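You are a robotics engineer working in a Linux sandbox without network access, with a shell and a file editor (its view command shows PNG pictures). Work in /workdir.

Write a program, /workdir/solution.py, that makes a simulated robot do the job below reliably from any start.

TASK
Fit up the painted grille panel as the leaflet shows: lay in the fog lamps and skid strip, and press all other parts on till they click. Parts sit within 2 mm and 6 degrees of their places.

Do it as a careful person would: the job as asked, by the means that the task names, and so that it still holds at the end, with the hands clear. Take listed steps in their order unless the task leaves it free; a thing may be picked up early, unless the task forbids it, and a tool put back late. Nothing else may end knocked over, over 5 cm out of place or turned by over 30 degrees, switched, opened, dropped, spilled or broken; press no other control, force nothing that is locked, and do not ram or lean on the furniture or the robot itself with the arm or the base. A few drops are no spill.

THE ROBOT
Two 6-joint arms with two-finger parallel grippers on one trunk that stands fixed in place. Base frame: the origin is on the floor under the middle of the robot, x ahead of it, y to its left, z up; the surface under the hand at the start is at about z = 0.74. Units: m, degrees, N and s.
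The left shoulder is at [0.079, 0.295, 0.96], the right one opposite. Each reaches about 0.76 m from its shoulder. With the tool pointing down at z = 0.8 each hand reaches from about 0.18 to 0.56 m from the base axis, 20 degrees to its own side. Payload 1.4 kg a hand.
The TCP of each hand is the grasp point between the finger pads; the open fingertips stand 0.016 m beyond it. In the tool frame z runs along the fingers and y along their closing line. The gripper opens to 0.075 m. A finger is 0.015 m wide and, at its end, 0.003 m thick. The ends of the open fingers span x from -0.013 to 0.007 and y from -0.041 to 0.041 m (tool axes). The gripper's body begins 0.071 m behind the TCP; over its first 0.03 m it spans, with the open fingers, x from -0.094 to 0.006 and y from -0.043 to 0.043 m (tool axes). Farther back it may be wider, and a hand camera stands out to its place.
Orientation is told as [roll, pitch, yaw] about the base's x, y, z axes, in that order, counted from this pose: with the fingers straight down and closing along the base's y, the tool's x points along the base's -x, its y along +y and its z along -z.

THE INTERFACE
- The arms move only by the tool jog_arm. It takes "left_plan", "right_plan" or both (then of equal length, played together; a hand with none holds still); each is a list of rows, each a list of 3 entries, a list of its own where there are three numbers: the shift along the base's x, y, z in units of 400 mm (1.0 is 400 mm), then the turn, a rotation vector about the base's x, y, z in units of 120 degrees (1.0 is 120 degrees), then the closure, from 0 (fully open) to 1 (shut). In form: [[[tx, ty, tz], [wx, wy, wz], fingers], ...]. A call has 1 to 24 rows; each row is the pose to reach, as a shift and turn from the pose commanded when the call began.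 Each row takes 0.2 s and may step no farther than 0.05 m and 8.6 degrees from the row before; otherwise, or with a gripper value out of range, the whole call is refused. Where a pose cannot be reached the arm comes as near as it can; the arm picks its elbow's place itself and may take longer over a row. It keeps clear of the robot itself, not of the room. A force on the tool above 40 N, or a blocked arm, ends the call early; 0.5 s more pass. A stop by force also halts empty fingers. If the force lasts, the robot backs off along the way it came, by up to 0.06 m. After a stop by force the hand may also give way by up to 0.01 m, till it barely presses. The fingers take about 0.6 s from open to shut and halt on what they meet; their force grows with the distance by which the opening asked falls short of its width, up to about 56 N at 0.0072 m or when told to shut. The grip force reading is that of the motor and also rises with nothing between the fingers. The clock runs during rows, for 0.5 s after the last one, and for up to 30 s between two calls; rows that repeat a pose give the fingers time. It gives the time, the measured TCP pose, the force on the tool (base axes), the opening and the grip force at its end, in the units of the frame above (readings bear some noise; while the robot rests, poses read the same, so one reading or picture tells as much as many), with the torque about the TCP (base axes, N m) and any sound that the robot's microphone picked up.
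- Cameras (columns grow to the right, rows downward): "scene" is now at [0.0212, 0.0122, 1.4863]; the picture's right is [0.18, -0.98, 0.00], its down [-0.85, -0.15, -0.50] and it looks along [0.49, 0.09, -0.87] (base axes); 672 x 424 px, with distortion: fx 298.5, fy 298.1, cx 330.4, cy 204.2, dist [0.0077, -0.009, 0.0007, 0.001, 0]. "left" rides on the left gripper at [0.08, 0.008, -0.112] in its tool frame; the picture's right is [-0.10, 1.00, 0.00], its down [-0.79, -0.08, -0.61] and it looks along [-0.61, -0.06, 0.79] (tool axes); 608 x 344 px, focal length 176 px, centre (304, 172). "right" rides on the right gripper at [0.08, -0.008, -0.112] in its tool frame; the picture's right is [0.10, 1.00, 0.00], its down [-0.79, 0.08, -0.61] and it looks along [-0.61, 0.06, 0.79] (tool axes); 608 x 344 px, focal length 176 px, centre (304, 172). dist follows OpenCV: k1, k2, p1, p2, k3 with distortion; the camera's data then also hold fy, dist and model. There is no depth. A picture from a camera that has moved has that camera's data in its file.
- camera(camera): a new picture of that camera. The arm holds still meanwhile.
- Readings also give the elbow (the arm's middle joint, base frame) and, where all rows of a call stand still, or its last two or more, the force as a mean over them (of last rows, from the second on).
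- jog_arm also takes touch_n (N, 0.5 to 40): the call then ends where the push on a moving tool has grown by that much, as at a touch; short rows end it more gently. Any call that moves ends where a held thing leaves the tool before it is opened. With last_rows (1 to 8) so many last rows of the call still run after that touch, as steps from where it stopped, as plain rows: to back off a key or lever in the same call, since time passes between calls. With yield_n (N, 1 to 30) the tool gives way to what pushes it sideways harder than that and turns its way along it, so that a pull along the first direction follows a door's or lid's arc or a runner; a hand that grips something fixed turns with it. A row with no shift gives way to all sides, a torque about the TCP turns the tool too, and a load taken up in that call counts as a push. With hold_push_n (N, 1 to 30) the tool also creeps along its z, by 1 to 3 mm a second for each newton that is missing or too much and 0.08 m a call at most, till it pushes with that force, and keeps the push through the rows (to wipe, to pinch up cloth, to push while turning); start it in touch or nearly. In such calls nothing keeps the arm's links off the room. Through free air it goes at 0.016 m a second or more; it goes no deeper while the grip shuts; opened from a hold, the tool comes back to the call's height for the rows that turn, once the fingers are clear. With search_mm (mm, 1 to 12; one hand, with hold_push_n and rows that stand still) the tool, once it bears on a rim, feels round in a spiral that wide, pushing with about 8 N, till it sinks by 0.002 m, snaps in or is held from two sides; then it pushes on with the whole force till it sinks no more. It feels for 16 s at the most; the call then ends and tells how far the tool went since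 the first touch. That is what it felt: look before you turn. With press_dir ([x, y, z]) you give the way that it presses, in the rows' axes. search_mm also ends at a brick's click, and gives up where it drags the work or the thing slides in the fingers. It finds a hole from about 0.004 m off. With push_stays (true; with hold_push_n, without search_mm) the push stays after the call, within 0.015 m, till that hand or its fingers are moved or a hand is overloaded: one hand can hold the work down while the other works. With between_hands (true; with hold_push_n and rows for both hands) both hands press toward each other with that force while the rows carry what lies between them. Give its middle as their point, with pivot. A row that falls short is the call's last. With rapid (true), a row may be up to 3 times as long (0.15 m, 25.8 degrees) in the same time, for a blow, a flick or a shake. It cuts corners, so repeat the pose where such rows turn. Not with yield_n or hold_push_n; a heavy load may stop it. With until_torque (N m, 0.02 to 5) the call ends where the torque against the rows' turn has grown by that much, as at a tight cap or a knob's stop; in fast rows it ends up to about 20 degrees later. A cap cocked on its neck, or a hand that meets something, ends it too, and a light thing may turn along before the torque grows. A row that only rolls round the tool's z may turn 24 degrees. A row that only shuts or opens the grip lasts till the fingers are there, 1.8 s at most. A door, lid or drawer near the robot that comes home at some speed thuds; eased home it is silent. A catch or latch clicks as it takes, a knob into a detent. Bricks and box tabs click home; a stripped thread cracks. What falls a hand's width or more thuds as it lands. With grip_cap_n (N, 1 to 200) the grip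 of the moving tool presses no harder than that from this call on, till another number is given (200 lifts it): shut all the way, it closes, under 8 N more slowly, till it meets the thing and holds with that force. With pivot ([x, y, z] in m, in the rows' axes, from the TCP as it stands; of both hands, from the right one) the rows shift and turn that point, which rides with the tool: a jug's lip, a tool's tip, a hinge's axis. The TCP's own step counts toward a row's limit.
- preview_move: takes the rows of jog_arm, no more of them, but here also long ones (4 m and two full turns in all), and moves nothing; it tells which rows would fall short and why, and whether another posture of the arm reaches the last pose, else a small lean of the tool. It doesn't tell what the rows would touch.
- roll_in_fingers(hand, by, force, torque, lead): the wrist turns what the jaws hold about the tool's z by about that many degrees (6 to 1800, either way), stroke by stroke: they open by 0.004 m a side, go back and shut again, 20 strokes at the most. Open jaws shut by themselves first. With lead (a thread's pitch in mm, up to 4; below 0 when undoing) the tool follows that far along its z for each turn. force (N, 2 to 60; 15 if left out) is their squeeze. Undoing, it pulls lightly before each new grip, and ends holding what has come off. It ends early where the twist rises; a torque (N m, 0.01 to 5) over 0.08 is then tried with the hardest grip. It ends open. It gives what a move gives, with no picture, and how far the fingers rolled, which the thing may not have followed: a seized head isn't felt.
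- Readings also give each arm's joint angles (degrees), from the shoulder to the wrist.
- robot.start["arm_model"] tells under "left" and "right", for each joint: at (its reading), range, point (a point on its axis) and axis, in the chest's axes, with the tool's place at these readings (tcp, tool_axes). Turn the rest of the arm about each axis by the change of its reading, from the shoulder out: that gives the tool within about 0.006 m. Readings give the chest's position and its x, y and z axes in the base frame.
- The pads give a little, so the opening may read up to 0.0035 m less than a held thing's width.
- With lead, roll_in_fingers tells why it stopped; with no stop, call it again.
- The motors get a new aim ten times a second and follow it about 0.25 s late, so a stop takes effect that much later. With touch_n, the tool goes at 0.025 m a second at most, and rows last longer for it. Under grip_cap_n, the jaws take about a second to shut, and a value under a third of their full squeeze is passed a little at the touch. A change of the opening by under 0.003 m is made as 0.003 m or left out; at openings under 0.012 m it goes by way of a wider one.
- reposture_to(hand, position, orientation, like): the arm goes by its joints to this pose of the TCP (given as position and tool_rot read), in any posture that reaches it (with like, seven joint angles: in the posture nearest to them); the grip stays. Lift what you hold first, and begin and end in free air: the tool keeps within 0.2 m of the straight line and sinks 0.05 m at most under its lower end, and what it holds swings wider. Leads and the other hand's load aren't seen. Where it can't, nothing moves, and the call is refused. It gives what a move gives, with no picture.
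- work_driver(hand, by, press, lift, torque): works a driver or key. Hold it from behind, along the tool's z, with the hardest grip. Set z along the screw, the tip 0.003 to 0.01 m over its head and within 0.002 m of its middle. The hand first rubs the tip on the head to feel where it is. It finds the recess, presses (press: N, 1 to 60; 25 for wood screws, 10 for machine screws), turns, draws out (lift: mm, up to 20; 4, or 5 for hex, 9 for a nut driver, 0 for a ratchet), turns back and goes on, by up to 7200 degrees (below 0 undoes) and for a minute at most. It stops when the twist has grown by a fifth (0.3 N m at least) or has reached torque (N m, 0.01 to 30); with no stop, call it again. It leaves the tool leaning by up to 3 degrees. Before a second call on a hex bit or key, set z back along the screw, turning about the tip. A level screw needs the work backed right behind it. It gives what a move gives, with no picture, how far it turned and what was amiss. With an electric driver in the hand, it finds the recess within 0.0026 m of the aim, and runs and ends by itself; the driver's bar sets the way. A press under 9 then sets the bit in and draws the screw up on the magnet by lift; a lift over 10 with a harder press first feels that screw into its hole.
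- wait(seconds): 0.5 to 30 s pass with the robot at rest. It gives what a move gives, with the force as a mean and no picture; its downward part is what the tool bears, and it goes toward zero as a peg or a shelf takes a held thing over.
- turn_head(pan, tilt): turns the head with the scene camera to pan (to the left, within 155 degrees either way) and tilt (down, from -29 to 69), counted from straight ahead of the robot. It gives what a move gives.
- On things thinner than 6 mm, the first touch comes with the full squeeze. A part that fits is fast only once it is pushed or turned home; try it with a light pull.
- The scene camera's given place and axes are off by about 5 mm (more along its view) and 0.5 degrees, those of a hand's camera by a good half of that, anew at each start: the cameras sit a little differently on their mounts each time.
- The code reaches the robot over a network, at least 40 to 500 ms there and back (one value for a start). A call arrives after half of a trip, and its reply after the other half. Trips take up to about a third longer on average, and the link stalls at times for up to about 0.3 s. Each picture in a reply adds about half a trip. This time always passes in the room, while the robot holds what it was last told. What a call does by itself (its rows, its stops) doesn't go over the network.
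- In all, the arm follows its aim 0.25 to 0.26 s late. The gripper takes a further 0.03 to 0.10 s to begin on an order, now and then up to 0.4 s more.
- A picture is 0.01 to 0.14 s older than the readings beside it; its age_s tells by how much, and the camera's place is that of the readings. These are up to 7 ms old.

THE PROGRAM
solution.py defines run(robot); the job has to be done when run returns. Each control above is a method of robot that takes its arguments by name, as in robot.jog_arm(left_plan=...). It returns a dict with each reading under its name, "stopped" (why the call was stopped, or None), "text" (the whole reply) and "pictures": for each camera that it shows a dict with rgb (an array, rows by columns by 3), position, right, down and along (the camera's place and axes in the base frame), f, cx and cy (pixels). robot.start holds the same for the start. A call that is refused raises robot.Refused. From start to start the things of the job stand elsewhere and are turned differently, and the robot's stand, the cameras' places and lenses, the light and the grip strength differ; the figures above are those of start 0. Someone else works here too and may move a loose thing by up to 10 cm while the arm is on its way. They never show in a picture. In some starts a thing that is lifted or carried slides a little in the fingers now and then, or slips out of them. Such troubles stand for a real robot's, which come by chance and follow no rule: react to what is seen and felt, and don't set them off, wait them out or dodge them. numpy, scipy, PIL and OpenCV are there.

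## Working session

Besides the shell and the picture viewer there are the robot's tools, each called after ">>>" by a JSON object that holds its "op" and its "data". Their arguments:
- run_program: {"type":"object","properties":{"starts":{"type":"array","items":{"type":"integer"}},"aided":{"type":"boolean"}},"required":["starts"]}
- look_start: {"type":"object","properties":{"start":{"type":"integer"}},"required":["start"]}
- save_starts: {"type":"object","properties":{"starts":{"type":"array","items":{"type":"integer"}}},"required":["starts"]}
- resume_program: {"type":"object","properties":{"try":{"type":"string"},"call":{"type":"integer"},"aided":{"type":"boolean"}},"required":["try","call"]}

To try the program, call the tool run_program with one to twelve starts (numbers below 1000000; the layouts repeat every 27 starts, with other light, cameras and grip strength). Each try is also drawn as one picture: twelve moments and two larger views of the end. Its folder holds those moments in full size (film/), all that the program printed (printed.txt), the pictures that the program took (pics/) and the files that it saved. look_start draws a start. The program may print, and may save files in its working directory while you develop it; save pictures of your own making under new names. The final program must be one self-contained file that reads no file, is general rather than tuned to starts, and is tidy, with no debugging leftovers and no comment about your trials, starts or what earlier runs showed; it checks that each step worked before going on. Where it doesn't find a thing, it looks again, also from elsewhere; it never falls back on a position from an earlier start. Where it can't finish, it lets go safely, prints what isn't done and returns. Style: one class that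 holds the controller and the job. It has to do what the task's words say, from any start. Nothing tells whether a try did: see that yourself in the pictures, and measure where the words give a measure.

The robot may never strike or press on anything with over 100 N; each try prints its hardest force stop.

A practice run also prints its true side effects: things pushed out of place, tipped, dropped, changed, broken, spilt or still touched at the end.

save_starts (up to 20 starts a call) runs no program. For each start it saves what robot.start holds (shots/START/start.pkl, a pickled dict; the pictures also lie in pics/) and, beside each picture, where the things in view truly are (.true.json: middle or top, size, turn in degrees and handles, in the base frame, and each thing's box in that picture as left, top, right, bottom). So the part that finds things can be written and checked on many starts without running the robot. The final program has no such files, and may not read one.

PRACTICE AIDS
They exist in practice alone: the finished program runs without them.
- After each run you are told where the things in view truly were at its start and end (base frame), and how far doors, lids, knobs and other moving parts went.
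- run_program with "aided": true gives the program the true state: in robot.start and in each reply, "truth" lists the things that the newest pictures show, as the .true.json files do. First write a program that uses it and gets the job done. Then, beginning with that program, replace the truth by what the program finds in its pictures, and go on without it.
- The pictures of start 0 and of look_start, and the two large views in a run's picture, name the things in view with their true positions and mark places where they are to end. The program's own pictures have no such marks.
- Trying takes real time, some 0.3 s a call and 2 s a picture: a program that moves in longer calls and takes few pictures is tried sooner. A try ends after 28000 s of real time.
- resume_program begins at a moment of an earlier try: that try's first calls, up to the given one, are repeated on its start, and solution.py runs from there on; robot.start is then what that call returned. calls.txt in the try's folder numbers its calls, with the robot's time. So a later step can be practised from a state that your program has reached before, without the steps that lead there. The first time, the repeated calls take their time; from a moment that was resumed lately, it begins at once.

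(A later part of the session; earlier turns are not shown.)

```bash
cd /workdir && cat src/e_finding.py
```

```text
# Finding things. A picture is laid out on the map, and shapes are matched against what differs from the table.

SMALLEST_PATCH = 80 * MM**2 / MAP_CELL**2
UNSEEN_EVIDENCE = np.float32(-0.05)


def patches_of(mask):
    """The cells of each connected patch that is large enough to matter."""
    _, labels, sizes, _ = cv2.connectedComponentsWithStats(np.uint8(mask))
    return [np.argwhere(labels == label) for label in range(1, len(sizes)) if sizes[label, 4] > SMALLEST_PATCH]


def mask_of(cells):
    mask = np.zeros(MAP_SIZE, bool)
    mask[tuple(cells.T)] = True
    return mask


def hull_of(patches):
    hull = np.zeros(MAP_SIZE, np.uint8)
    cv2.fillConvexPoly(hull, cv2.convexHull(np.int32(np.vstack(patches)[:, ::-1])), 1)
    return hull > 0


def lay_out(picture, bodies):
    """How much each cell of the map speaks for each colour (1) or for bare table (-1), where the table is in sight.

    bodies: what is known to hide the table, the panel first.
    """
    points = apply(inverse(picture.pose), MAP_POINTS)
    pixels = project(picture, points)
    flat = (np.indices(picture.rgb.shape[1::-1]).T[::2, ::2] - picture.middle) / picture.focal
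    rays = unit(np.dstack([flat, np.ones(flat.shape[:2])]))
    hidden = np.isfinite(cast(moved(inverse(picture.pose), bodies), rays.reshape(-1, 3))[0]).reshape(rays.shape[:2])
    steep = norm(points) < 1.8 * (picture.pose[2, 3] - TABLE_Z)
    seen = steep & in_frame(picture, pixels) & ~grown(sample(np.float32(hidden), pixels / 2) > 0.3, 3 * MM)
    view = sample(picture.rgb, pixels)
    light = view.mean(-1)
    warmth = (view[..., 0] - view[..., 2]) / (view[..., 0] + view[..., 2] + 20)
    wood = ~grown(~seen | (warmth < 0.2) | (light < 60), 7 * MM)
    stretches, panel = patches_of(wood), np.column_stack(map_cells(apply(bodies[0][1], PANEL.corners)))
    table = hull_of([panel] + [cells for cells in stretches if len(cells) > 0.06 * max(map(len, stretches))])
    scanned, seen = seen, seen & table
    if wood.any():
        light, warmth = light / np.median(light[wood]), warmth / np.median(warmth[wood])
    present = np.clip(np.maximum((0.55 - warmth) / 0.2, (0.62 - 0.25 * warmth - light) / 0.12), -1, 1)
    blue, dark, pale = np.clip([-4 * warmth - 0.4, (0.7 - light) / 0.3, (light - 0.7) / 0.3], 0, 1)
    fits = [np.full(MAP_SIZE, 0.3), 1.5 * dark - 0.5 - 0.5 * blue, 1.3 * np.maximum(blue, 0.7 * pale) - 0.3,
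            1 - 0.8 * dark - blue, 2 * pale - 1 - blue, 0.9 - blue]
    evidence = np.float32([np.where(present > 0, present * fit, present) for fit in fits])
    evidence[BLACK] = np.maximum(evidence[BLACK], np.clip((0.56 - light) / 0.2, -1, 0.4) - blue)
    evidence[CHROME] = np.maximum(evidence[CHROME], cv2.dilate(evidence[CHROME], np.ones((3, 3))) - 0.6)
    return SimpleNamespace(evidence=np.where(seen, evidence, UNSEEN_EVIDENCE), seen=seen, scanned=scanned, table=table,
                           present=~grown(~grown(seen & (present > 0), 2 * MM), 2 * MM), light=light,
                           picture=picture, eye=picture.pose[:3, 3])


def score_of(match):
    return match.score


def match_shape(view, evidence, cells, kind, tilt, yaw):
    """The best place among some cells for a part that lies in this way, with how well it explains them."""
    pose = lying(kind, *MAP_POINTS[tuple((cells.min(0) + cells.max(0)) // 2)][:2], yaw, tilt)
    solids, fallen = [apply(pose, solid) - view.eye for solid in kind.shape.solids], tilt in kind.falls
    colours = np.where(fallen & (kind.shape.colours == WOOD), BLUE, kind.shape.colours)
    shadows = [(view.eye[:2] + s[:, :2] * (TABLE_Z - view.eye[2]) / s[:, 2:] - MAP_CORNER) / MAP_CELL for s in solids]
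    corner = np.floor(np.vstack(shadows).min(0)).astype(int)
    template = np.full(np.int32(np.vstack(shadows).max(0) - corner + 2), 255, np.uint8)
    for index in np.argsort([-norm(solid.mean(0)) for solid in solids]):
        corners = shadows[index] - corner - 0.5 * unit(shadows[index] - shadows[index].mean(0))
        cv2.fillConvexPoly(template, cv2.convexHull(np.int32(16 * corners[:, ::-1])), int(colours[index]), shift=4)
    extent = np.ptp(cells, axis=0)
    play = np.minimum(np.maximum(extent, template.shape - extent) // 2, 80) + 8
    window = np.ix_(*(np.arange(corner[k] - play[k], corner[k] + play[k] + template.shape[k]) % MAP_SIZE[k]
                      for k in (0, 1)))
    scores = sum(cv2.matchTemplate(evidence[colour][window], np.float32(template == colour), cv2.TM_CCORR)
                 for colour in set(colours))
    offset = np.unravel_index(scores.argmax(), scores.shape) - play
    covered = (np.argwhere(template < 255) + corner + offset) % MAP_SIZE
    seen = view.seen[tuple(covered.T)]
    return SimpleNamespace(kind=kind, tilt=tilt, yaw=yaw, fallen=fallen, pose=shift(*offset * MAP_CELL) @ pose,
                           covered=covered, score=scores.max() * (0.9 * seen.mean() if fallen else 1),
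                           quality=scores.max() / ((seen & (template[template < 255] != WOOD)).sum() + 10))


def outline_shown(picture, match):
    """How well a picture bears out the outline of a match."""
    fit = trace(picture, new_belief([2 * MM, 2 * MM, MM, 0, 0, 6 * DEG]),
                lambda states: inverse(picture.pose) @ nudged(match.pose, middle(match), states),
                [(match.kind.shape, shift())], [])
    return fit.share * fit.length


def match_patch(view, cells, kinds):
    """For each kind of part, its best match with a patch of cells or some of it; the best of these comes first."""
    evidence = np.where(view.seen & ~grown(mask_of(cells), 4 * MM), np.float32(-1), view.evidence)
    evidence[WOOD] = np.maximum(evidence[WOOD], 0)
    angles = np.arange(0, 180, 0.5) * DEG
    across = np.column_stack([-np.sin(angles), np.cos(angles)]) @ cells.T
    profiles = [np.convolve(np.bincount(np.int32(4 * (row - row.min()))), np.ones(12)) for row in across]
    direction = angles[np.argmax([np.square(profile).sum() for profile in profiles])]
    matches = []
    for kind in [kind for kind in kinds if kind.width * max(kind.width, kind.length) < 6 * len(cells) * MAP_CELL**2]:
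        ways = []
        upright_yaws = range(-15, 16, 3) if kind.length > 0.1 else range(0, 180, 15) if kind.length else [0]
        for tilt in [*kind.tilts, *kind.falls]:
            yaws = range(0, 360, 20) if tilt else upright_yaws
            rough = max((match_shape(view, evidence, cells, kind, tilt, direction + yaw * DEG) for yaw in yaws),
                        key=score_of)
            yaws = rough.yaw + np.arange(-4, 5) * 0.8 * MM / kind.shape.radius
            ways.append(max((match_shape(view, evidence, cells, kind, tilt, yaw) for yaw in yaws), key=score_of))
        usual = [way for way in ways if way.quality > 0.5 and not way.fallen] or ways[:1]
        usual = max(usual, key=lambda way: len(usual) > 1 and outline_shown(view.picture, way))
        matches.append(max([usual, *ways[len(kind.tilts):]], key=score_of))
    return sorted(matches, key=score_of, reverse=True)


def set_aside_bulky(view):
    """The cells that bulky things take up. They count as unseen from here on; what only borders on them doesn't."""
    bulky = np.zeros(MAP_SIZE, bool)
    for cells in patches_of(view.present):
        area, sides = len(cells) * MAP_CELL**2, np.multiply(cv2.minAreaRect(np.int32(cells))[1], MAP_CELL)
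        if area > min(max(0.006, 0.6 * sides.prod(), 0.045 * sides.max()), 0.03):
            core = ~grown(~mask_of(cells), 0.03)
            body = mask_of(cells) & grown(core, 0.043 if core.any() else np.inf)
            # A smaller patch may be just the label of a carton that has the colour of the table.
            bulky |= cv2.dilate(np.uint8(body), np.ones((15, 75) if area < 0.02 else (1, 1))) > 0
            view.seen &= ~body
    view.present &= ~bulky
    view.evidence[:, ~view.seen] = UNSEEN_EVIDENCE
    return bulky


def find_things(view, kinds):
    """The sightings on the table, each a list of what it may be."""
    sightings, solid = [], ~grown(view.evidence[WOOD] <= 0, 2.5 * MM)
    bridged = view.present | grown(view.present, 0.025) & ~view.seen
    patches = [cells[view.present[tuple(cells.T)]] for cells in patches_of(bridged)]
    while patches:
        cells = patches.pop()
        likely = (len(cells) > SMALLEST_PATCH and solid[tuple(cells.T)].any()
                  and reach_to(MAP_POINTS[tuple(cells.T)]).min() < LONGEST_REACH)
        matches = match_patch(view, cells, kinds) if likely else []
        if matches and matches[0].quality > 0.3:
            best = matches[0]
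            taken = grown(hull_of([best.covered]), 4 * MM)
            rest = mask_of(cells) & ~taken
            if len(cells) - rest.sum() > 0.8 * SMALLEST_PATCH:
                round_it = grown(taken, 3 * MM) & ~taken
                whole = view.seen[taken | grown(mask_of(cells), 4 * MM) & grown(taken, 0.025)].mean() > 0.985
                merit = best.quality - view.evidence[:, round_it][1:].max(0).mean()
                for match in matches:
                    match.whole, match.eye = whole, view.eye
                    match.worth = merit - 0.35 + 3 * (match.score / best.score - 1)
                sightings.append(matches)
                patches += patches_of(rest)
    return sightings


def identify(sightings, kinds):
    """The parts that the sightings most likely are, given that each entry of kinds is there once."""
    worths = [[max([0] + [match.worth for match in matches if match.kind is kind]) for kind in kinds]
              for matches in sightings]
    pairs = zip(*linear_sum_assignment(np.reshape(worths, (len(sightings), len(kinds))), maximize=True))
    return [match for row, column in pairs for match in sightings[row]
            if match.kind is kinds[column] and match.worth == worths[row][column]]


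def without(things, unwanted):
    return [thing for thing in things if not any(thing is other for other in unwanted)]


def others_than(sightings, parts):
    return [matches for matches in sightings if len(without(matches, parts)) == len(matches)]


def of_kind(parts, kind):
    return [part for part in parts if part.kind is kind]


def bodies_of(parts):
    return [(part.kind.shape, part.pose) for part in parts]


def middle(part):
    return apply(part.pose, part.kind.shape.centre)


def nearest(parts, other):
    return min(parts, key=lambda part: norm(middle(part) - middle(other)))


def out_of_line(kind, pose, seat):
    """How far the worse end of a long part lies beside its seat."""
    error = to_vector(inverse(seat) @ pose)
    return abs(error[1]) + abs(error[5]) * kind.length / 2


def overlap(part, other):
    """Whether two sightings are of the same thing."""
    first, second = (apply(p.pose, p.kind.shape.centre + np.outer(np.linspace(-0.3, 0.3, 15), [p.kind.length, 0, 0]))
                     for p in (part, other))
    return norm(first[:, None, :2] - second[:, :2]).min() < 0.008 + 0.3 * (part.kind.width + other.kind.width)


def merge_sightings(known, found, view):
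    """What is known after a new view. Of two sightings of a thing, the fuller or else the closer one counts."""
    def rank(match):
        return match.whole, match.eye[2] < 1.3 if match.whole else match.score

    def gone(match):
        on_it, round_it = (map_cells(apply(match.pose, scale * match.kind.shape.points)) for scale in (1, 1.3))
        bare = view.seen[round_it].all() and view.present[on_it].mean() < 0.4
        return bare and not any(overlap(new[0], match) for new in found)

    better = [new for new in found if not any(overlap(new[0], old[0]) and rank(old[0]) > rank(new[0]) for old in known)]
    return better + [old for old in known if not gone(old[0]) and not any(overlap(new[0], old[0]) for new in better)]


def find_block(view):
    """The wooden block, which shows only by its four holes, as a list of bodies."""
    grain = cv2.blur(np.abs(view.light - cv2.blur(view.light, (21, 21))), (21, 21))
    spots = cv2.morphologyEx(view.light, cv2.MORPH_BLACKHAT, np.ones((9, 9))) - 4 * grain
    spots = cv2.dilate(spots * view.seen, np.ones((3, 3)))
    matches = []
    for yaw in np.arange(0, 90, 3) * DEG:
        holes, diagonals = np.zeros((49, 49), np.uint8), turn("z", yaw + np.arange(45, 360, 90) * DEG)[:, :2, 0]
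        holes[tuple(np.int32(24.5 + 32 * MM / MAP_CELL * diagonals.T))] = 1
        _, score, _, (column, row) = cv2.minMaxLoc(cv2.erode(spots, holes))
        matches.append((score, yaw, row, column))
    score, yaw, row, column = max(matches)
    top = MAP_POINTS[row, column] + (view.eye - MAP_POINTS[row, column]) * BLOCK.height / (view.eye[2] - TABLE_Z)
    return [(BLOCK.shape, lying(BLOCK, *top[:2], yaw, 0.0))] if score > 0.02 else []
```

```bash
cd /workdir && sed -n 1,370p src/f_job.py
```

```text
PARKED = {"left": shift(0.12, 0.56, 1.0) @ turn("z", 70 * DEG) @ FINGERS_DOWN,
          "right": shift(0.12, -0.56, 1.0) @ turn("z", -70 * DEG) @ FINGERS_DOWN}
HEAD_TURNS = [(0, 60), (-12, 55), (12, 64)]
EMPTY_GAP = 2 * MM
TIP_GIVE = 0.5 * MM
GRIP_SIGMA = [0.6, 0.3, 0.55, 0.5, 0.7, 0.7]
DIP_SPREAD = np.array([0.5, 1.6, 0]) * MM  # the jaws centre a part, so it is mostly off across their closing line
STIR_FORCES = np.array([(sideways * np.cos(angle), sideways * np.sin(angle), -3)
                        for angle, sideways in enumerate([0, *np.linspace(0.7, 1.7, 19), 0.8, 0])])


class GrilleFitter:
    """The controller and the job. A step that fails raises RuntimeError and is tried again from a fresh look."""

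    def __init__(self, robot):
        self.robot = robot
        self.arms = [SimpleNamespace(name=name, belief=new_belief(STATE_SIGMA), joints=np.zeros(6), play=0.0, moves=0,
                                     opening=WIDEST, held=None, parked=False) for name in SHOULDER]
        self.ground, self.table = np.zeros(MAP_SIZE, np.float32), np.zeros(MAP_SIZE, bool)
        self.unseen, self.room = np.ones(MAP_SIZE), make_room([], self.ground, self.table, [])
        self.panel, self.head_error, self.doubted, self.attempt = None, None, None, ("head", shift())
        self.sightings, self.loose, self.fitted, self.blocks, self.failures, self.clicks = [], [], [], [], [], 0
        self.note(robot.start)
        for arm in self.arms:
            arm.belief.mean[GIVE], arm.command = GIVE_MEAN, arm.reading
            arm.mount = inverse(arm.reading) @ read_picture(robot.start["pictures"][arm.name]).pose

    # Moving

    def call(self, control, **arguments):
        """Uses one of the robot's controls, and counts the parts that are heard to click home or come off."""
        try:
            reply = getattr(self.robot, control)(**arguments)
        except self.robot.Refused as refusal:
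            raise RuntimeError(f"{control} was refused ({refusal})") from None
        self.clicks += len(re.findall(r"\bsnap\b", reply["text"])) - len(re.findall(r"\bpop\b", reply["text"]))
        return reply

    def note(self, reply):
        for arm in self.arms:
            reading = shift(*reply[arm.name + "_position"])
            reading[:3, :3] = Rotation.from_euler("xyz", reply[arm.name + "_tool_rot"], degrees=True).as_matrix()
            self.follow(arm, reading @ FINGERS_DOWN)
            arm.gap, arm.force = reply[arm.name + "_gripper_width"], np.array(reply[arm.name + "_wrist_force"])

    def follow(self, arm, reading):
        joints = backward(inverse(SHOULDER[arm.name]) @ reading)
        step = joints - arm.joints
        arm.reading, arm.joints, arm.play = reading, joints, np.clip(arm.play - step[0] / GIVE_MEAN[0], -1, 1)
        keep = np.exp(-norm(step) / 0.6 - min(10 * norm(step), 0.03))
        stretched = 1 + max(50 - joints[2] / DEG, 0) / 8
        loosen(arm.belief, LOCAL, LOCAL_SIGMA * stretched * np.sqrt(1 - keep**2), keep)

    def tool(self, arm, states=None):
        return true_tool(arm, arm.belief.mean if states is None else states, arm.joints)

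    def command(self, arm, poses):
        rows = [[(step[:3] / 0.4).tolist(), (step[3:] / DEG / 120).tolist(), float(max(1 - arm.opening / WIDEST, 0))]
                for step in difference(np.array(poses), arm.command)]
        reply = self.call("jog_arm", **{arm.name + "_plan": rows})
        self.note(reply)
        arm.parked, arm.command = False, poses[-1]
        return reply

    def jog(self, arm, goals, speed):
        """Commands a list of poses; raises if the arm is stopped on the way."""
        poses = [arm.command]
        for goal in goals:
            step = to_vector(inverse(poses[-1]) @ goal)
            count = int(max(5 * norm(step[:3]) / speed, norm(step[3:]) / (8 * DEG))) + 1
            poses += list(poses[-1] @ to_pose(np.outer(np.arange(1, count + 1) / count, step)))
        for first in range(1, len(poses), 24):
            reply = self.command(arm, poses[first:first + 24])
            if "robot's body" in reply["text"]:
                self.command(arm, [shift(0.025, 0, 0.02) @ arm.command] * 3)
            if reply["stopped"] or "out of reach" in reply["text"]:
                arm.command, arm.moves = arm.reading, 0
                raise RuntimeError(f"the {arm.name} arm was held up ({reply['stopped'] or 'out of reach'})")

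    def steer(self, arm, waypoints, speed):
        """Goes through joint readings, leading each joint by its friction. Returns how far off the tool ends."""
        lead = np.clip(backward(inverse(SHOULDER[arm.name]) @ arm.command) - arm.joints, -FRICTION, FRICTION)
        waypoints, commands = limited(waypoints), []
        for last, joints in zip([arm.joints, *waypoints], waypoints):
            sliding = FRICTION * np.sign(joints - last)
            lead = sliding + (lead - sliding) * np.exp(-np.abs(joints - last) / (0.15 * DEG))
            commands.append(SHOULDER[arm.name] @ forward(joints + lead))
        commands = np.array(commands + commands[-1:] * 2)
        cramped = np.maximum(4 * MM - platform_gap(apply(commands, whole_hand(arm.gap))), 0)
        self.jog(arm, shift(x=cramped) @ commands, speed)
        return difference(arm.reading, SHOULDER[arm.name] @ forward(waypoints[-1]))

    def go(self, arm, *tools, speed=0.06):
        """Takes the tool along straight lines through poses in the room. Returns how far off it ends."""
        route = [self.tool(arm)]
        for tool in tools:
            step = to_vector(inverse(route[-1]) @ tool)
            count = int(6 * norm(step[:3]) / speed) + 1
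            route += list(route[-1] @ to_pose(np.outer(np.arange(1, count + 1) / count, step)))
        return self.steer(arm, joints_for(arm, np.array(route[1:])), 0.2)[:3]

    def settle(self, arm, tool, tolerance):
        """Goes to a pose more exactly than friction allows in one move. The longer that takes, the less it asks for."""
        lead, error = np.zeros(3), difference(self.tool(arm), tool)[:3]
        for step in range(12):
            if norm(error) < tolerance * max(step / 3.5, 1):
                break
            error = self.go(arm, shift(*lead) @ tool) + lead
            lead = np.clip(lead - 0.6 * np.clip(error, -4 * MM, 4 * MM), -10 * MM, 10 * MM)

    def set_jaws(self, arm, opening):
        arm.opening = opening
        self.jog(arm, [arm.command] * 5, 0.2)

    def rise(self, arm, height):
        self.go(arm, shift(z=height) @ self.tool(arm))

    def touch_down(self, arm, tool):
        """Lowers the tool a little past a pose, and farther if need be, until something bears it."""
        for beyond in (6 * MM, 11 * MM, 17 * MM, 24 * MM):
            if self.go(arm, backed_off(tool, -beyond), speed=0.025)[2] > 3.2 * MM:
                return
        raise RuntimeError(f"the {arm.name} hand met nothing on its way down")

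    def press(self, arm):
        """Bears straight down, harder each time, until there is a click. Then eases off the same way."""
        rest, clicks = arm.joints, self.clicks
        give = yielding(rest)[2]
        most = 0.21 / norm((forward(rest - give) - forward(rest))[:3, 3])
        for force in np.unique(np.minimum([12, 19, 24, 28, 31], most)):
            aim = arm.joints - force * give
            self.jog(arm, [SHOULDER[arm.name] @ forward(aim)] * 3, 0.08)
            if self.clicks > clicks or norm(arm.force) > 30:
                break
        self.jog(arm, SHOULDER[arm.name] @ forward(np.linspace(aim, rest, 5)), 0.12)

    def travel(self, arm, tool):
        for other in self.arms:
            if other is not arm:
                self.park(other)
        self.attempt = arm.name, tool
        self.cross(arm, joints_for(arm, tool))

    def park(self, arm):
        if not arm.parked:
            self.cross(arm, backward(inverse(SHOULDER[arm.name]) @ PARKED[arm.name]))
            arm.parked = True

    def cross(self, arm, goal):
        """Up, across and down to a posture, drawing the arm in or out if something tall stands in the way."""
        count = int(np.abs((goal - arm.joints) * [1.5, 1, 1, 1, 1, 1]).max() / (6 * DEG)) + 2
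        direct = true_tool(arm, arm.belief.mean, np.linspace(arm.joints, goal, count))
        points = whole_hand(arm.gap)
        if arm.held:
            points = np.vstack([points, apply(self.in_hand(arm), arm.held.kind.shape.points[::5])])
        inward = unit((SHOULDER[arm.name] - direct)[:, :2, 3])
        inward *= np.minimum(3 * np.sin(np.linspace(0, np.pi, count)), 1)[:, None]
        routes = []
        for pull in (0, -0.04, 0.04, -0.08, 0.08, -0.14, 0.14, 0.2) if count > 3 else (0,):
            route = shift(*(pull * inward).T) @ direct
            level = (route[:, 2, 3] - clearance(self.room.coarse, apply(route, points))).max() + 0.02
            route[:, 2, 3] = np.maximum(route[:, 2, 3], min(level, 0.87))
            joints = limited(joints_for(arm, route))
            swept = apply(true_tool(arm, arm.belief.mean, joints), points)
            cramped, blocked = np.maximum(0.015 - platform_gap(swept), 0), clearance(self.room.coarse, swept) < 0
            routes.append((abs(pull) + np.sum(20 * cramped + blocked), joints))
        joints = min(routes, key=lambda entry: entry[0])[1]
        descent = joints[-1] + np.outer([0, 0, 0.1, 0.5, 1], goal - joints[-1])
        error = self.steer(arm, np.vstack([joints[:1], joints, descent]), 0.12 if arm.held else 0.22)
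        # The robot doesn't tell which pose it was last commanded; moves through free air show it.
        arm.moves += 1
        arm.command = nudged(arm.command, arm.command[:3, 3], error / min(arm.moves, 6))

    # Seeing

    def take_picture(self, camera):
        return read_picture(self.call("camera", camera=camera)["pictures"][camera])

    def hand_bodies(self, arm):
        return [(FINGERS[side], shift(y=side * arm.gap / 2)) for side in FINGERS] + [(PALM, shift())]

    def fixed_bodies(self):
        return [(PANEL, self.panel)] + bodies_of(self.fitted)

    def camera(self, arm, states):
        return self.tool(arm, states) @ arm.mount @ to_pose(states[..., MOUNT])

    def in_view(self, arm, leaving_out):
        """The bodies that may hide something from a hand's camera, in its frame."""
        if arm.held:
            arm.held.pose = self.part_pose(arm)
        parts = without(self.fitted + self.loose + [arm.held], [None, *leaving_out])
        bodies = moved(self.tool(arm), self.hand_bodies(arm)) + bodies_of(parts)
        return moved(inverse(self.camera(arm, arm.belief.mean)), bodies)

    def look(self, arm, doubted=None):
        """Takes a picture with a hand's camera and learns from the panel in it where the hand truly is."""
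        picture = self.take_picture(arm.name)
        self.follow(arm, picture.pose @ inverse(arm.mount))
        marks = [part for part in without(self.fitted, [doubted]) if WOOD not in part.kind.shape.colours]
        least_share = 0.5
        for doubt, least_length in ((0, 30), (0.25, 90)):
            belief = deepcopy(arm.belief)
            for block in (OFFSETS, BASE):
                loosen(belief, block, doubt * STATE_SIGMA[block], 1)
            fit = trace(picture, belief, lambda states: inverse(self.camera(arm, states)),
                        [(PANEL, self.panel)] + bodies_of(marks), self.in_view(arm, marks))
            picture.placed = (fit.share > least_share and fit.length > least_length
                              and fit.surprise < min(3 + fit.length / 60, 14 * fit.share - 4))
            if picture.placed:
                arm.belief = fit
                break
            least_share = np.clip(fit.share + 0.25, 0.6, 0.75)
        picture.pose = self.camera(arm, arm.belief.mean)
        return picture

    def attend(self, arm, pose, about, sigma):
        """Starts a new estimate of the pose of a part: in the room or, if it is held, in the tool's frame."""
        arm.focus = pose, about
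        loosen(arm.belief, PART, np.multiply(sigma, [MM, MM, MM, DEG, DEG, DEG]))

    def in_hand(self, arm, states=None):
        return nudged(*arm.focus, (arm.belief.mean if states is None else states)[..., PART])

    def part_pose(self, arm, states=None):
        return self.tool(arm, states) @ self.in_hand(arm, states) if arm.held else self.in_hand(arm, states)

    def sight(self, arm, part):
        """Learns from a new picture where the attended part is against the hand. Returns whether it may be there."""
        picture = self.look(arm, part)
        others = self.in_view(arm, [part]) + [(PANEL, inverse(picture.pose) @ self.panel)]
        fit = trace(picture, arm.belief, lambda states: inverse(self.camera(arm, states)) @ self.part_pose(arm, states),
                    [(part.kind.shape, shift())], others)
        if fit.share > 0.4 and fit.surprise < 8 * fit.share:
            arm.belief = fit
        part.pose = self.part_pose(arm)
        return fit.share > 0.35 or fit.length <= 10 * fit.share

    def calibrate(self, arm):
        """Finds the hand's camera against its fingers, then the arm's errors from views of the panel."""
        side = np.sign(SHOULDER[arm.name][1, 3])
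        centre = apply(self.panel, [-0.1 * side, -0.03, 0])
        centre[0] = min(centre[0], 0.45)
        bearing = heading(centre - SHOULDER[arm.name][:3, 3])
        self.travel(arm, shift(0.4, 0.42 * side, 0.86) @ turn("y", 10 * DEG) @ FINGERS_DOWN)
        for opening in (WIDEST, 0.025):
            self.set_jaws(arm, opening)
            fit = trace(self.take_picture(arm.name), arm.belief,
                        lambda states: inverse(arm.mount @ to_pose(states[..., MOUNT])), self.hand_bodies(arm), [])
            if fit.share > 0.5:
                arm.belief = fit
        placed = 0
        for yaw, pitch, height in ((0, -10, 0.11), (70, -10, 0.08), (30, -32, 0.08), (-40, -5, 0.08), (0, 0, 0.13)):
            self.travel(arm, shift(*centre) @ shift(z=height) @ turn("z", bearing + side * yaw * DEG)
                        @ turn("y", pitch * DEG) @ FINGERS_DOWN)
            placed += self.look(arm).placed
            if placed == 4:
                break
        if placed < 2:
            raise RuntimeError(f"the {arm.name} hand's camera doesn't find the panel")

    def take_stock(self, leaving_out=None):
        """Decides which sighting is which part, and maps all that may be in the way."""
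        self.loose = identify(self.sightings, [kind for kind in LEAFLET for _ in self.open_seats(kind)])
        strays = [matches[0] for matches in others_than(self.sightings, self.loose) if matches[0].worth > 0.3]
        bodies = self.fixed_bodies() + self.blocks + bodies_of(without(self.loose + strays, [leaving_out]))
        self.room = make_room(bodies, self.ground, self.table, self.failures)

    def notice(self, picture, hiding=()):
        """Brings the sightings up to date with a picture."""
        view = lay_out(picture, [*self.fixed_bodies(), (PLATFORM, shift()), *hiding])
        view.bulky = set_aside_bulky(view)
        view.present &= ~grown(self.ground > 0, 6 * MM)
        found = find_things(view, [kind for kind in LEAFLET if self.open_seats(kind)])
        self.sightings = merge_sightings(self.sightings, found, view)
        self.unseen *= np.where(view.scanned, np.where(grown(view.present, 0.015), 0.4, 0.04), 1)
        self.take_stock()
        return view

    def survey(self):
        """Looks over the table from the head, with both arms out of the way."""
        for arm in self.arms:
            self.park(arm)
        pan, tilt = HEAD_TURNS[len(self.failures) % len(HEAD_TURNS)]
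        self.call("turn_head", pan=pan, tilt=tilt)
        picture = self.take_picture("scene")
        if self.panel is None:
            self.panel, self.head_error = find_panel(picture)
        picture.pose, self.unseen[:], self.ground[:] = picture.pose @ self.head_error, 1, 0
        view = self.notice(picture)
        self.blocks = find_block(view) or self.blocks
        self.ground, self.table = np.float32((TABLE_Z + 0.25) * view.bulky), ~grown(~view.table, 0.02)
        self.take_stock()

    def view_spots(self, spots, weights, arms, doubted=()):
        """Takes a hand's camera over some spots. Doubted parts count only if they are seen anew."""
        self.sightings = others_than(self.sightings, doubted)
        self.take_stock()
        arm, tool = plan_view(arms, self.room, spots, weights)
        self.travel(arm, tool)
        return self.notice(self.look(arm), moved(self.tool(arm), self.hand_bodies(arm)))

    def missing(self, kind):
        """Whether a kind is still to be found. A slat's length is only sure once all slats are told apart."""
        return any(self.open_seats(other) and not of_kind(self.loose, other)
                   for other in (SLATS if kind in SLATS else [kind]))

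    def look_for(self, kind):
        """Looks with the hands' cameras wherever the table has been seen least, until a part of a kind turns up."""
        spots = MAP_POINTS[::8, ::8]
        for _ in range(3 if of_kind(self.loose, kind) else 10):
            likely = (grown(self.table, 0.07) & (self.room.coarse < TABLE_Z + MM))[::8, ::8]
            likely &= (reach_to(spots) < LONGEST_REACH) & (spots[..., 0] > 0.16)
            self.view_spots(spots[likely], self.unseen[::8, ::8][likely], self.arms)
            if not self.missing(kind):
                return

    # Handling

    def choose(self, parts, stopover=None):
        """Plans the next carry for whichever of some like parts and whichever of their seats go together best."""
        options = []
        for part in parts:
            self.take_stock(part)
            options += [(plan_carry(self.arms, self.room, part, seat, stopover=False), seat)
                        for seat in self.open_seats(part.kind)]
        plan, seat = min(options, key=lambda option: (option[0].cost, option[0].reach))
        self.take_stock(plan.part)
        # Half-hidden slats may be mistaken for one another, so one of them is first laid out in the open.
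        unsure = [kind for kind in SLATS
                  if self.open_seats(kind) and not any(part.whole for part in of_kind(self.loose, kind))]
        return plan_carry(self.arms, self.room, plan.part, seat, plan.part.kind in unsure[1:] or stopover)

    def single_out(self, kind, fetched=None):
        """Finds a part of a kind, makes sure of it from close by, and returns the plan for it.

        fetched: an earlier sighting of the very part that is wanted, if it is only to be brought nearer.
        """
        surveyed = False
        for _ in range(7):
            if (self.missing(kind) or fetched and len(of_kind(self.loose, kind)) < len(kind.seats)) and not surveyed:
                self.survey()
                surveyed = True
            if self.missing(kind):
                self.look_for(kind)
            parts = of_kind(self.loose, kind)
            if not parts:
                break
            plan = self.choose([nearest(parts, fetched)] if fetched else parts)
            extent = np.array([max(kind.length, kind.width), kind.width, 0]) / 2 + 0.02
            spots = apply(shift(*middle(plan.part)[:2], TABLE_Z + 0.01) @ turn("z", heading(plan.part.pose[:, 0])),
                          [extent * (x, y, 0) for x in (-1, -0.5, 0, 0.5, 1) for y in (-1, 0, 1)])
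            arms = [plan.arm] if plan.cost < 200 else self.arms
            view = self.view_spots(spots, np.ones(len(spots)), arms, [plan.part])
            seen = [part for part in of_kind(self.loose, kind)
                    if part.eye is view.eye and (part.whole or norm(middle(part) - middle(plan.part)) < 8 * MM)]
            if seen:
                return self.choose([nearest(seen, plan.part)], bool(fetched) or None)
            self.failures.append(self.attempt)
        raise RuntimeError(f"no {kind.name} is in sight")

    def awkward(self, plan):
        """Whether a grip is too far off, slants badly, or has no room. Small round caps spring out of a scant grip."""
        grasp, limit = plan.part.pose @ plan.approach, 120 if plan.part.kind in (SENSOR, TOWING_COVER) else 400
        return (plan.cost > limit or abs(grasp[2, 1]) > 0.37
                or clearance(self.room.fine, apply(grasp, finger_points(plan.width + 2 * MM))) < 0)

    def shove(self, part, arm, route):
```

```bash
cd /workdir && sed -n 371,701p src/f_job.py; cat src/z_run.py
```

```text
        self.set_jaws(arm, 0)
        self.take_stock()
        self.travel(arm, shift(z=0.03) @ route[0])
        self.look(arm)
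        for height in (0.02, 0):
            self.settle(arm, shift(z=height) @ route[0], 1.5 * MM)
        self.go(arm, *route[1:], speed=0.03)
        part.pose = route[2] @ inverse(route[1]) @ part.pose
        clear = route[0] @ inverse(route[1]) @ route[2]
        self.go(arm, shift(z=3 * MM) @ clear, shift(z=0.03) @ clear)

    def get_at(self, kind, fetched=None):
        """Returns the plan for a part, after sliding the part clear if it is awkward to grip where it lies."""
        plan = self.single_out(kind, fetched)
        for _ in range(4):
            shove = kind.length < 0.1 and self.awkward(plan) and plan_shove(self.arms, self.room, plan.part)
            if not shove:
                break
            self.shove(plan.part, *shove)
            plan = self.single_out(kind, fetched and plan.part)
        if np.isinf(plan.cost):
            raise RuntimeError(f"the {kind.name} is out of reach")
        return plan

    def astride(self, plan):
        """The pose in which the open fingers stand round a part. If they slant, the lower one gets more room."""
        grasp = plan.part.pose @ plan.approach
        return grasp @ shift(y=-4 * MM * grasp[2, 1])

    def hover(self, plan, height):
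        """The pose over a part from which the fingers come down round it."""
        grasp = self.astride(plan)
        return backed_off(grasp, height - clearance(self.room.coarse, apply(grasp, fingertips(plan.width + 6 * MM))))

    def sidestep(self, plan):
        """Where a wall leaves a finger no room to come down, lowers the hand farther out and then closes up."""
        arm, grasp, top = plan.arm, self.astride(plan), apply(plan.part.pose, plan.part.kind.shape.corners)[:, 2].max()
        low = backed_off(grasp, top + 5 * MM - lowest(grasp, fingertips(arm.gap)))
        steps = np.array([0, 2, -2, 4, -4, 6, -6, 8, -8, 10, -10]) * MM
        fingers = apply(low @ shift(y=steps), finger_points(arm.gap + 6 * MM))
        step = steps[np.argmax(clearance(self.room.fine, fingers) > 0)]
        if step:
            self.go(arm, self.hover(plan, 0.004) @ shift(y=step), *low @ shift(y=[step, -0.4 * step]), speed=0.02)

    def feel_table(self, arm, floor):
        """Touches the table to learn the hand's height. Returns whether it got down to it."""
        self.touch_down(arm, floor)
        tips = whole_hand(arm.gap)
        tip = tips[apply(self.tool(arm), tips)[:, 2].argmin()]
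        fit = adjust(arm.belief, lambda states: apply(self.tool(arm, states), tip)[:, 2:] + TIP_GIVE - TABLE_Z,
                     sigma=0.4 * MM)
        roomy = clearance(self.room.fine, apply(floor, finger_points(arm.gap + 8 * MM) * [1.3, 1, 1])) > 0
        reached = fit.surprise < 3.5 or roomy and lowest(self.tool(arm), tips) < TABLE_Z + 7 * MM
        if reached:
            arm.belief = fit
        return reached

    def straddle(self, plan):
        """Lowers the open fingers round a part and, where the hand has room for it, feels the table with them."""
        arm, part, drift = plan.arm, plan.part, np.zeros(2)
        for _ in range(3):
            if not self.sight(arm, part) and self.doubted != len(self.fitted):
                self.doubted = len(self.fitted)  # once is enough: chrome may show no outline from here
                raise RuntimeError(f"the {part.kind.name} isn't where it was seen")
            grasp = self.astride(plan)
            floor = shift(*-drift) @ backed_off(grasp, TABLE_Z - lowest(grasp, whole_hand(arm.gap)))
            self.settle(arm, shift(*-drift) @ self.hover(plan, 0.004), (arm.gap - plan.width) / 5)
            self.sidestep(plan)
            if clearance(self.room.coarse, apply(floor, HAND_POINTS)) < 0.9 * HEADROOM:
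                self.settle(arm, backed_off(grasp, max(floor[2, 3] - grasp[2, 3], 0)), 1.3 * MM)
            elif self.feel_table(arm, floor):
                loosen(arm.belief, PART, [2.5 * MM, 2.5 * MM, 0, 0, 0, 0], 1)
                self.sight(arm, part)
            short = difference(self.tool(arm), grasp)[2]
            if short < 3 * MM:
                return
            drift += 0.5 * difference(self.tool(arm), backed_off(grasp, short))[:2]
            self.go(arm, self.hover(plan, 0.01))
        raise RuntimeError(f"the fingers don't get round the {part.kind.name}")

    def pick(self, plan):
        arm, part, kind = plan.arm, plan.part, plan.part.kind
        low = shift(z=-0.01) @ part.pose @ plan.approach
        spares = [spare for spare in (9 * MM, 12 * MM, 16 * MM)
                  if clearance(self.room.fine, apply(low, finger_points(plan.width + spare + 4 * MM))) > 0]
        self.set_jaws(arm, plan.width + max(spares, default=6 * MM))
        self.take_stock()
        self.travel(arm, self.hover(plan, 0.011))
        yaw_doubt = 8 if part.tilt else 0.3 / kind.length if kind.length else 0
        self.attend(arm, part.pose, middle(part), [3.5, 3.5, 0, 0, 0, yaw_doubt])
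        self.straddle(plan)
        grasp = aim = part.pose @ plan.approach
        if plan.seat is None:  # a grip that falls short may flick the part out of reach
            deeper = min(lowest(grasp, fingertips(plan.width)) - TABLE_Z, 4 * MM)
            aim = shift(*grasp[:3, 2] * [4 * MM, 4 * MM, deeper]) @ grasp
        lift = max(TABLE_Z + MM - lowest(aim, fingertips(arm.gap)), 0)  # fingers that drag on the table don't line up
        self.settle(arm, shift(z=lift) @ aim, 1.3 * MM)
        if lift > 2 * MM:
            self.rise(arm, -lift)
        self.set_jaws(arm, 0)
        if arm.gap < EMPTY_GAP or abs(arm.gap + MM - plan.width) > (1.8 * MM if plan.seat is not None else 0.025):
            raise RuntimeError(f"the fingers missed the {kind.name}")
        slip = to_vector(shift(*-PAD) @ inverse(self.tool(arm)) @ grasp @ shift(*PAD)) * [1, 0, 1, 0, 1, 0]
        if plan.seat is None:  # slanting jaws tip what they grip
            upright = self.tool(arm)[2, :3]
            slip[3:] += 0.6 * upright[1] * np.cross([0, 1, 0], upright)
        arm.held, self.sightings = part, others_than(self.sightings, [part])
        self.take_stock()
        self.attend(arm, nudged(inverse(plan.grip), PAD, slip), PAD, GRIP_SIGMA)
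        if plan.seat is not None:
            self.sight(arm, part)
        arm.taken_from = self.part_pose(arm)
        self.rise(arm, 0.015)

    def check_grip(self, arm):
        """Makes sure that the part is still held, and looks where the hand is. Returns whether the panel was seen."""
        if arm.gap < EMPTY_GAP:
            raise RuntimeError(f"the {arm.held.kind.name} slipped out of the fingers")
        return self.look(arm).placed

    def holding_at(self, arm, pose, height=0.0):
        return shift(z=height) @ pose @ inverse(self.in_hand(arm))

    def let_go(self, arm):
        arm.held = None
        self.set_jaws(arm, arm.gap + 0.009)
        self.rise(arm, 0.035)

    def put_down(self, arm, pose):
        part = arm.held
        self.travel(arm, self.holding_at(arm, pose, 0.02))
        self.check_grip(arm)
        self.touch_down(arm, self.holding_at(arm, pose))
        self.rise(arm, 0.5 * MM)
        part.pose = shift(*difference(self.part_pose(arm), pose)[:2]) @ pose
        self.let_go(arm)
        self.sightings.append([part])
        self.take_stock()

    def dip(self, arm, pose):
        """Sets the held part down at a pose, stirs it round lightly and bears down. Returns how far off it is."""
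        kind = arm.held.kind
        heights = kind.stub + np.array([4, 3, -2]) * MM
        lift = max(heights[0] - difference(self.part_pose(arm), pose)[2], 0)
        self.go(arm, shift(z=lift) @ self.tool(arm), *self.holding_at(arm, pose, heights), speed=0.035)
        rim = joints_for(arm, self.holding_at(arm, pose, heights[-1]))
        give = yielding(rim, self.in_hand(arm)[:3, 3])
        push = max((16 if kind in SLATS else 11) * MM / (give[2] ** 2 @ STIFFNESS), 4)
        self.steer(arm, rim + np.vstack([STIR_FORCES, np.linspace(STIR_FORCES[-1], [0, 0, -push], 3)]) @ give, 0.2)
        self.check_grip(arm)
        return difference(self.part_pose(arm), pose)

    def slide_in(self, arm, pose):
        """Slides the held strip to and fro, and ends where it lies lower. Returns whether its recess stops it."""
        places = [to_vector(inverse(pose) @ self.part_pose(arm))]
        for along in np.copysign(1, places[0][4]) * np.array([0.02, -0.024, 0.02, -0.02]):
            self.go(arm, *[self.holding_at(arm, pose @ shift(x), -6 * MM) for x in (0, along)])
            self.check_grip(arm)
            places.append(to_vector(inverse(pose) @ self.part_pose(arm)))
            slid, _, risen = (places[-1] - places[-2])[:3]
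            if len(places) > 2 and abs(slid) < 9 * MM and risen < MM:
                return True
        return False

    def sink_in(self, arm, pose, lenience):
        """Pushes a held part that has begun to go in on down. Returns whether it is then in its seat."""
        kind, first = arm.held.kind, difference(self.part_pose(arm), pose)
        if first[2] > 0.9 * kind.stub or kind is SKID_STRIP and not self.slide_in(arm, pose):
            return False
        self.go(arm, shift(z=-difference(self.part_pose(arm), pose)[2] - 2 * MM) @ self.tool(arm), speed=0.035)
        self.check_grip(arm)
        if kind is SKID_STRIP:
            return out_of_line(kind, self.part_pose(arm), pose) < 3.3 * MM * lenience
        errors = np.array([first, difference(self.part_pose(arm), pose)])
        deep = errors[:, 2].min() < 0.35 * kind.stub * lenience
        centred = np.abs(errors[:, :2] @ unit(self.tool(arm)[:2, 1])).max() < 2.2 * MM * lenience
        return deep and centred and norm(errors[1, :2]) < 6.5 * MM

    def insert(self, plan):
        """Dips the held part at its seat, and at points round it, until it sinks in."""
        arm, kind, clicks = plan.arm, plan.part.kind, self.clicks
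        self.travel(arm, self.holding_at(arm, plan.end, kind.stub + 0.016))
        self.check_grip(arm)
        self.go(arm, self.holding_at(arm, plan.end, kind.stub + 0.005))
        if not self.check_grip(arm):
            raise RuntimeError(f"the seat of the {kind.name} isn't in sight")
        drift = 0.3 * difference(self.part_pose(arm), plan.end) * [1, 1, 0, 0, 0, 1]
        closing, unloaded = turn("z", heading(self.tool(arm)[:, 1])), arm.belief
        for dip in range(14):
            arm.belief = deepcopy(unloaded)
            aim = shift(*apply(closing, DIP_SPREAD * dip**0.5 * turn("z", 2.4 * dip)[:3, 1])) @ plan.end
            error = self.dip(arm, nudged(aim, aim[:3, 3], -drift))
            drift += 0.2 * error * [1, 1, 0, 0, 0, 1] / max(norm(error[:2]) / (4 * MM), 1)
            if self.sink_in(arm, plan.end, 1 + 0.05 * dip) or self.clicks > clicks:
                return
        raise RuntimeError(f"the {kind.name} doesn't go in")

    def click_due(self):
        return self.clicks < sum(part.kind.clicks for part in self.fitted)

    def push_home(self, part):
        if not self.click_due():
            return
        opening = 0.047 if part.kind is LAMP_RING else 0.0
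        self.take_stock()
        arm, tool = plan_press(self.arms, self.room, part, opening)
        self.set_jaws(arm, opening)
        self.travel(arm, shift(z=0.014) @ tool)
        self.look(arm)
        self.settle(arm, shift(z=0.009) @ tool, 2 * MM)
        self.touch_down(arm, tool)
        self.press(arm)
        self.rise(arm, 0.02)

    def is_home(self, plan, lenience):
        """Whether the last part has clicked or, if it is the strip, is seen to lie in its recess."""
        arm, part = plan.arm, plan.part
        if part.kind is not SKID_STRIP:
            return not self.click_due()
        self.attend(arm, plan.seat, middle(part), [2, 2.5, 1.5, 0, 0, 0.6])
        seen = self.sight(arm, part)
        error, part.pose = out_of_line(part.kind, part.pose, plan.seat), plan.seat
        return seen and error < 2.3 * MM * lenience

    def take_back(self, plan):
        """Grips the last part again, where it was let go or else where it sits when it is home."""
        arm = plan.arm
        for grasp in (plan.left_at, plan.end @ plan.grip):
            self.set_jaws(arm, plan.width + 0.011)
            self.travel(arm, shift(z=0.025) @ grasp)
            self.look(arm, plan.part)
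            for height in (0.015, 0):
                self.settle(arm, shift(z=height) @ grasp, 1.3 * MM)
            self.set_jaws(arm, 0)
            if arm.gap > EMPTY_GAP:
                break
        arm.held = self.fitted.pop()
        self.attend(arm, inverse(plan.grip), PAD, GRIP_SIGMA)
        self.take_stock()

    # The job

    def open_seats(self, kind):
        taken = [part.pose for part in of_kind(self.fitted, kind)]
        return [seat for seat in self.panel @ kind.seats if not any(np.allclose(seat, pose) for pose in taken)]

    def far_parts(self):
        """The parts that will be hard to get at once the panel is fitted up. Some may be hidden behind it."""
        for side in (-1, 1):
            spots = apply(self.panel, [(side * x, y, TABLE_Z - PANEL_Z)
                                       for x in np.linspace(0, 0.24, 9) for y in (0.13, 0.15)])
            self.view_spots(spots, np.ones(len(spots)), self.arms)
        seated = [(kind.shape, seat) for kind in LEAFLET for seat in self.open_seats(kind)]
        room = make_room(self.fixed_bodies() + seated, self.ground, self.table, [])
        return [part for part in self.loose if trouble_to_grip(self.arms, room, part, part.pose[None]) > 110]

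    def fetch(self, part):
        plan = self.get_at(part.kind, part)
        self.pick(plan)
        self.put_down(plan.arm, plan.end)

    def lay_in(self, kind):
        """Takes one part of a kind to a seat, putting it down for a better grip on the way if need be."""
        for _ in range(4):
            plan = self.get_at(kind)
            self.pick(plan)
            if plan.seat is not None:
                self.insert(plan)
                plan.part.pose, plan.left_at, plan.arm.held = plan.seat, self.tool(plan.arm), None
                self.fitted.append(plan.part)
                return plan
            self.put_down(plan.arm, plan.end)
        raise RuntimeError(f"the {kind.name} can't be gripped as its seat needs")

    def free_hands(self):
        for arm in self.arms:
            if arm.held and arm.gap > EMPTY_GAP:
                self.rise(arm, 0.03)
                self.put_down(arm, arm.taken_from)
            elif not arm.parked:
                self.let_go(arm)
        self.take_stock()

    def report(self, trouble):
        """Tells of a mishap, and keeps the pose that led to it so that the next plan avoids it."""
        print(f"Trouble: {trouble}.")
        self.failures.append(self.attempt)

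    def persist(self, step, *arguments):
        """Does a step, trying again in another way after each mishap."""
        for attempt in range(6):
            try:
                if attempt:
                    self.free_hands()
                return step(*arguments)
            except (RuntimeError, ValueError) as trouble:
                self.report(trouble)
        raise RuntimeError("too many mishaps")

    def fit(self, kind):
        """Lays a part in and presses it home. One that isn't home then is taken out and laid in anew."""
        for lenience in (1, 1.4, 1.8):
            plan = self.persist(self.lay_in, kind)
            self.persist(self.free_hands)
            self.persist(self.push_home, plan.part)
            if self.persist(self.is_home, plan, lenience):
                return
            self.report(f"the {kind.name} isn't home")
            self.persist(self.take_back, plan)
            self.persist(self.free_hands)
        raise RuntimeError(f"the {kind.name} doesn't go home")

    def run(self):
        try:
            self.persist(self.survey)
            for arm in self.arms:
                self.persist(self.calibrate, arm)
            for part in self.persist(self.far_parts):
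                try:
                    self.persist(self.fetch, part)
                except RuntimeError:
                    self.persist(self.free_hands)
            for kind in LEAFLET:
                for _ in kind.seats:
                    self.fit(kind)
        except RuntimeError:
            self.persist(self.free_hands)
            names = [kind.name for kind in LEAFLET for _ in kind.seats]
            print("Not done:", ", ".join(names[len(self.fitted) - self.click_due():]))
        for arm in self.arms:
            self.persist(self.park, arm)


def run(robot):
    try:
        GrilleFitter(robot).run()
    except RuntimeError:
        print("Not done: the hands couldn't be taken clear.")
```

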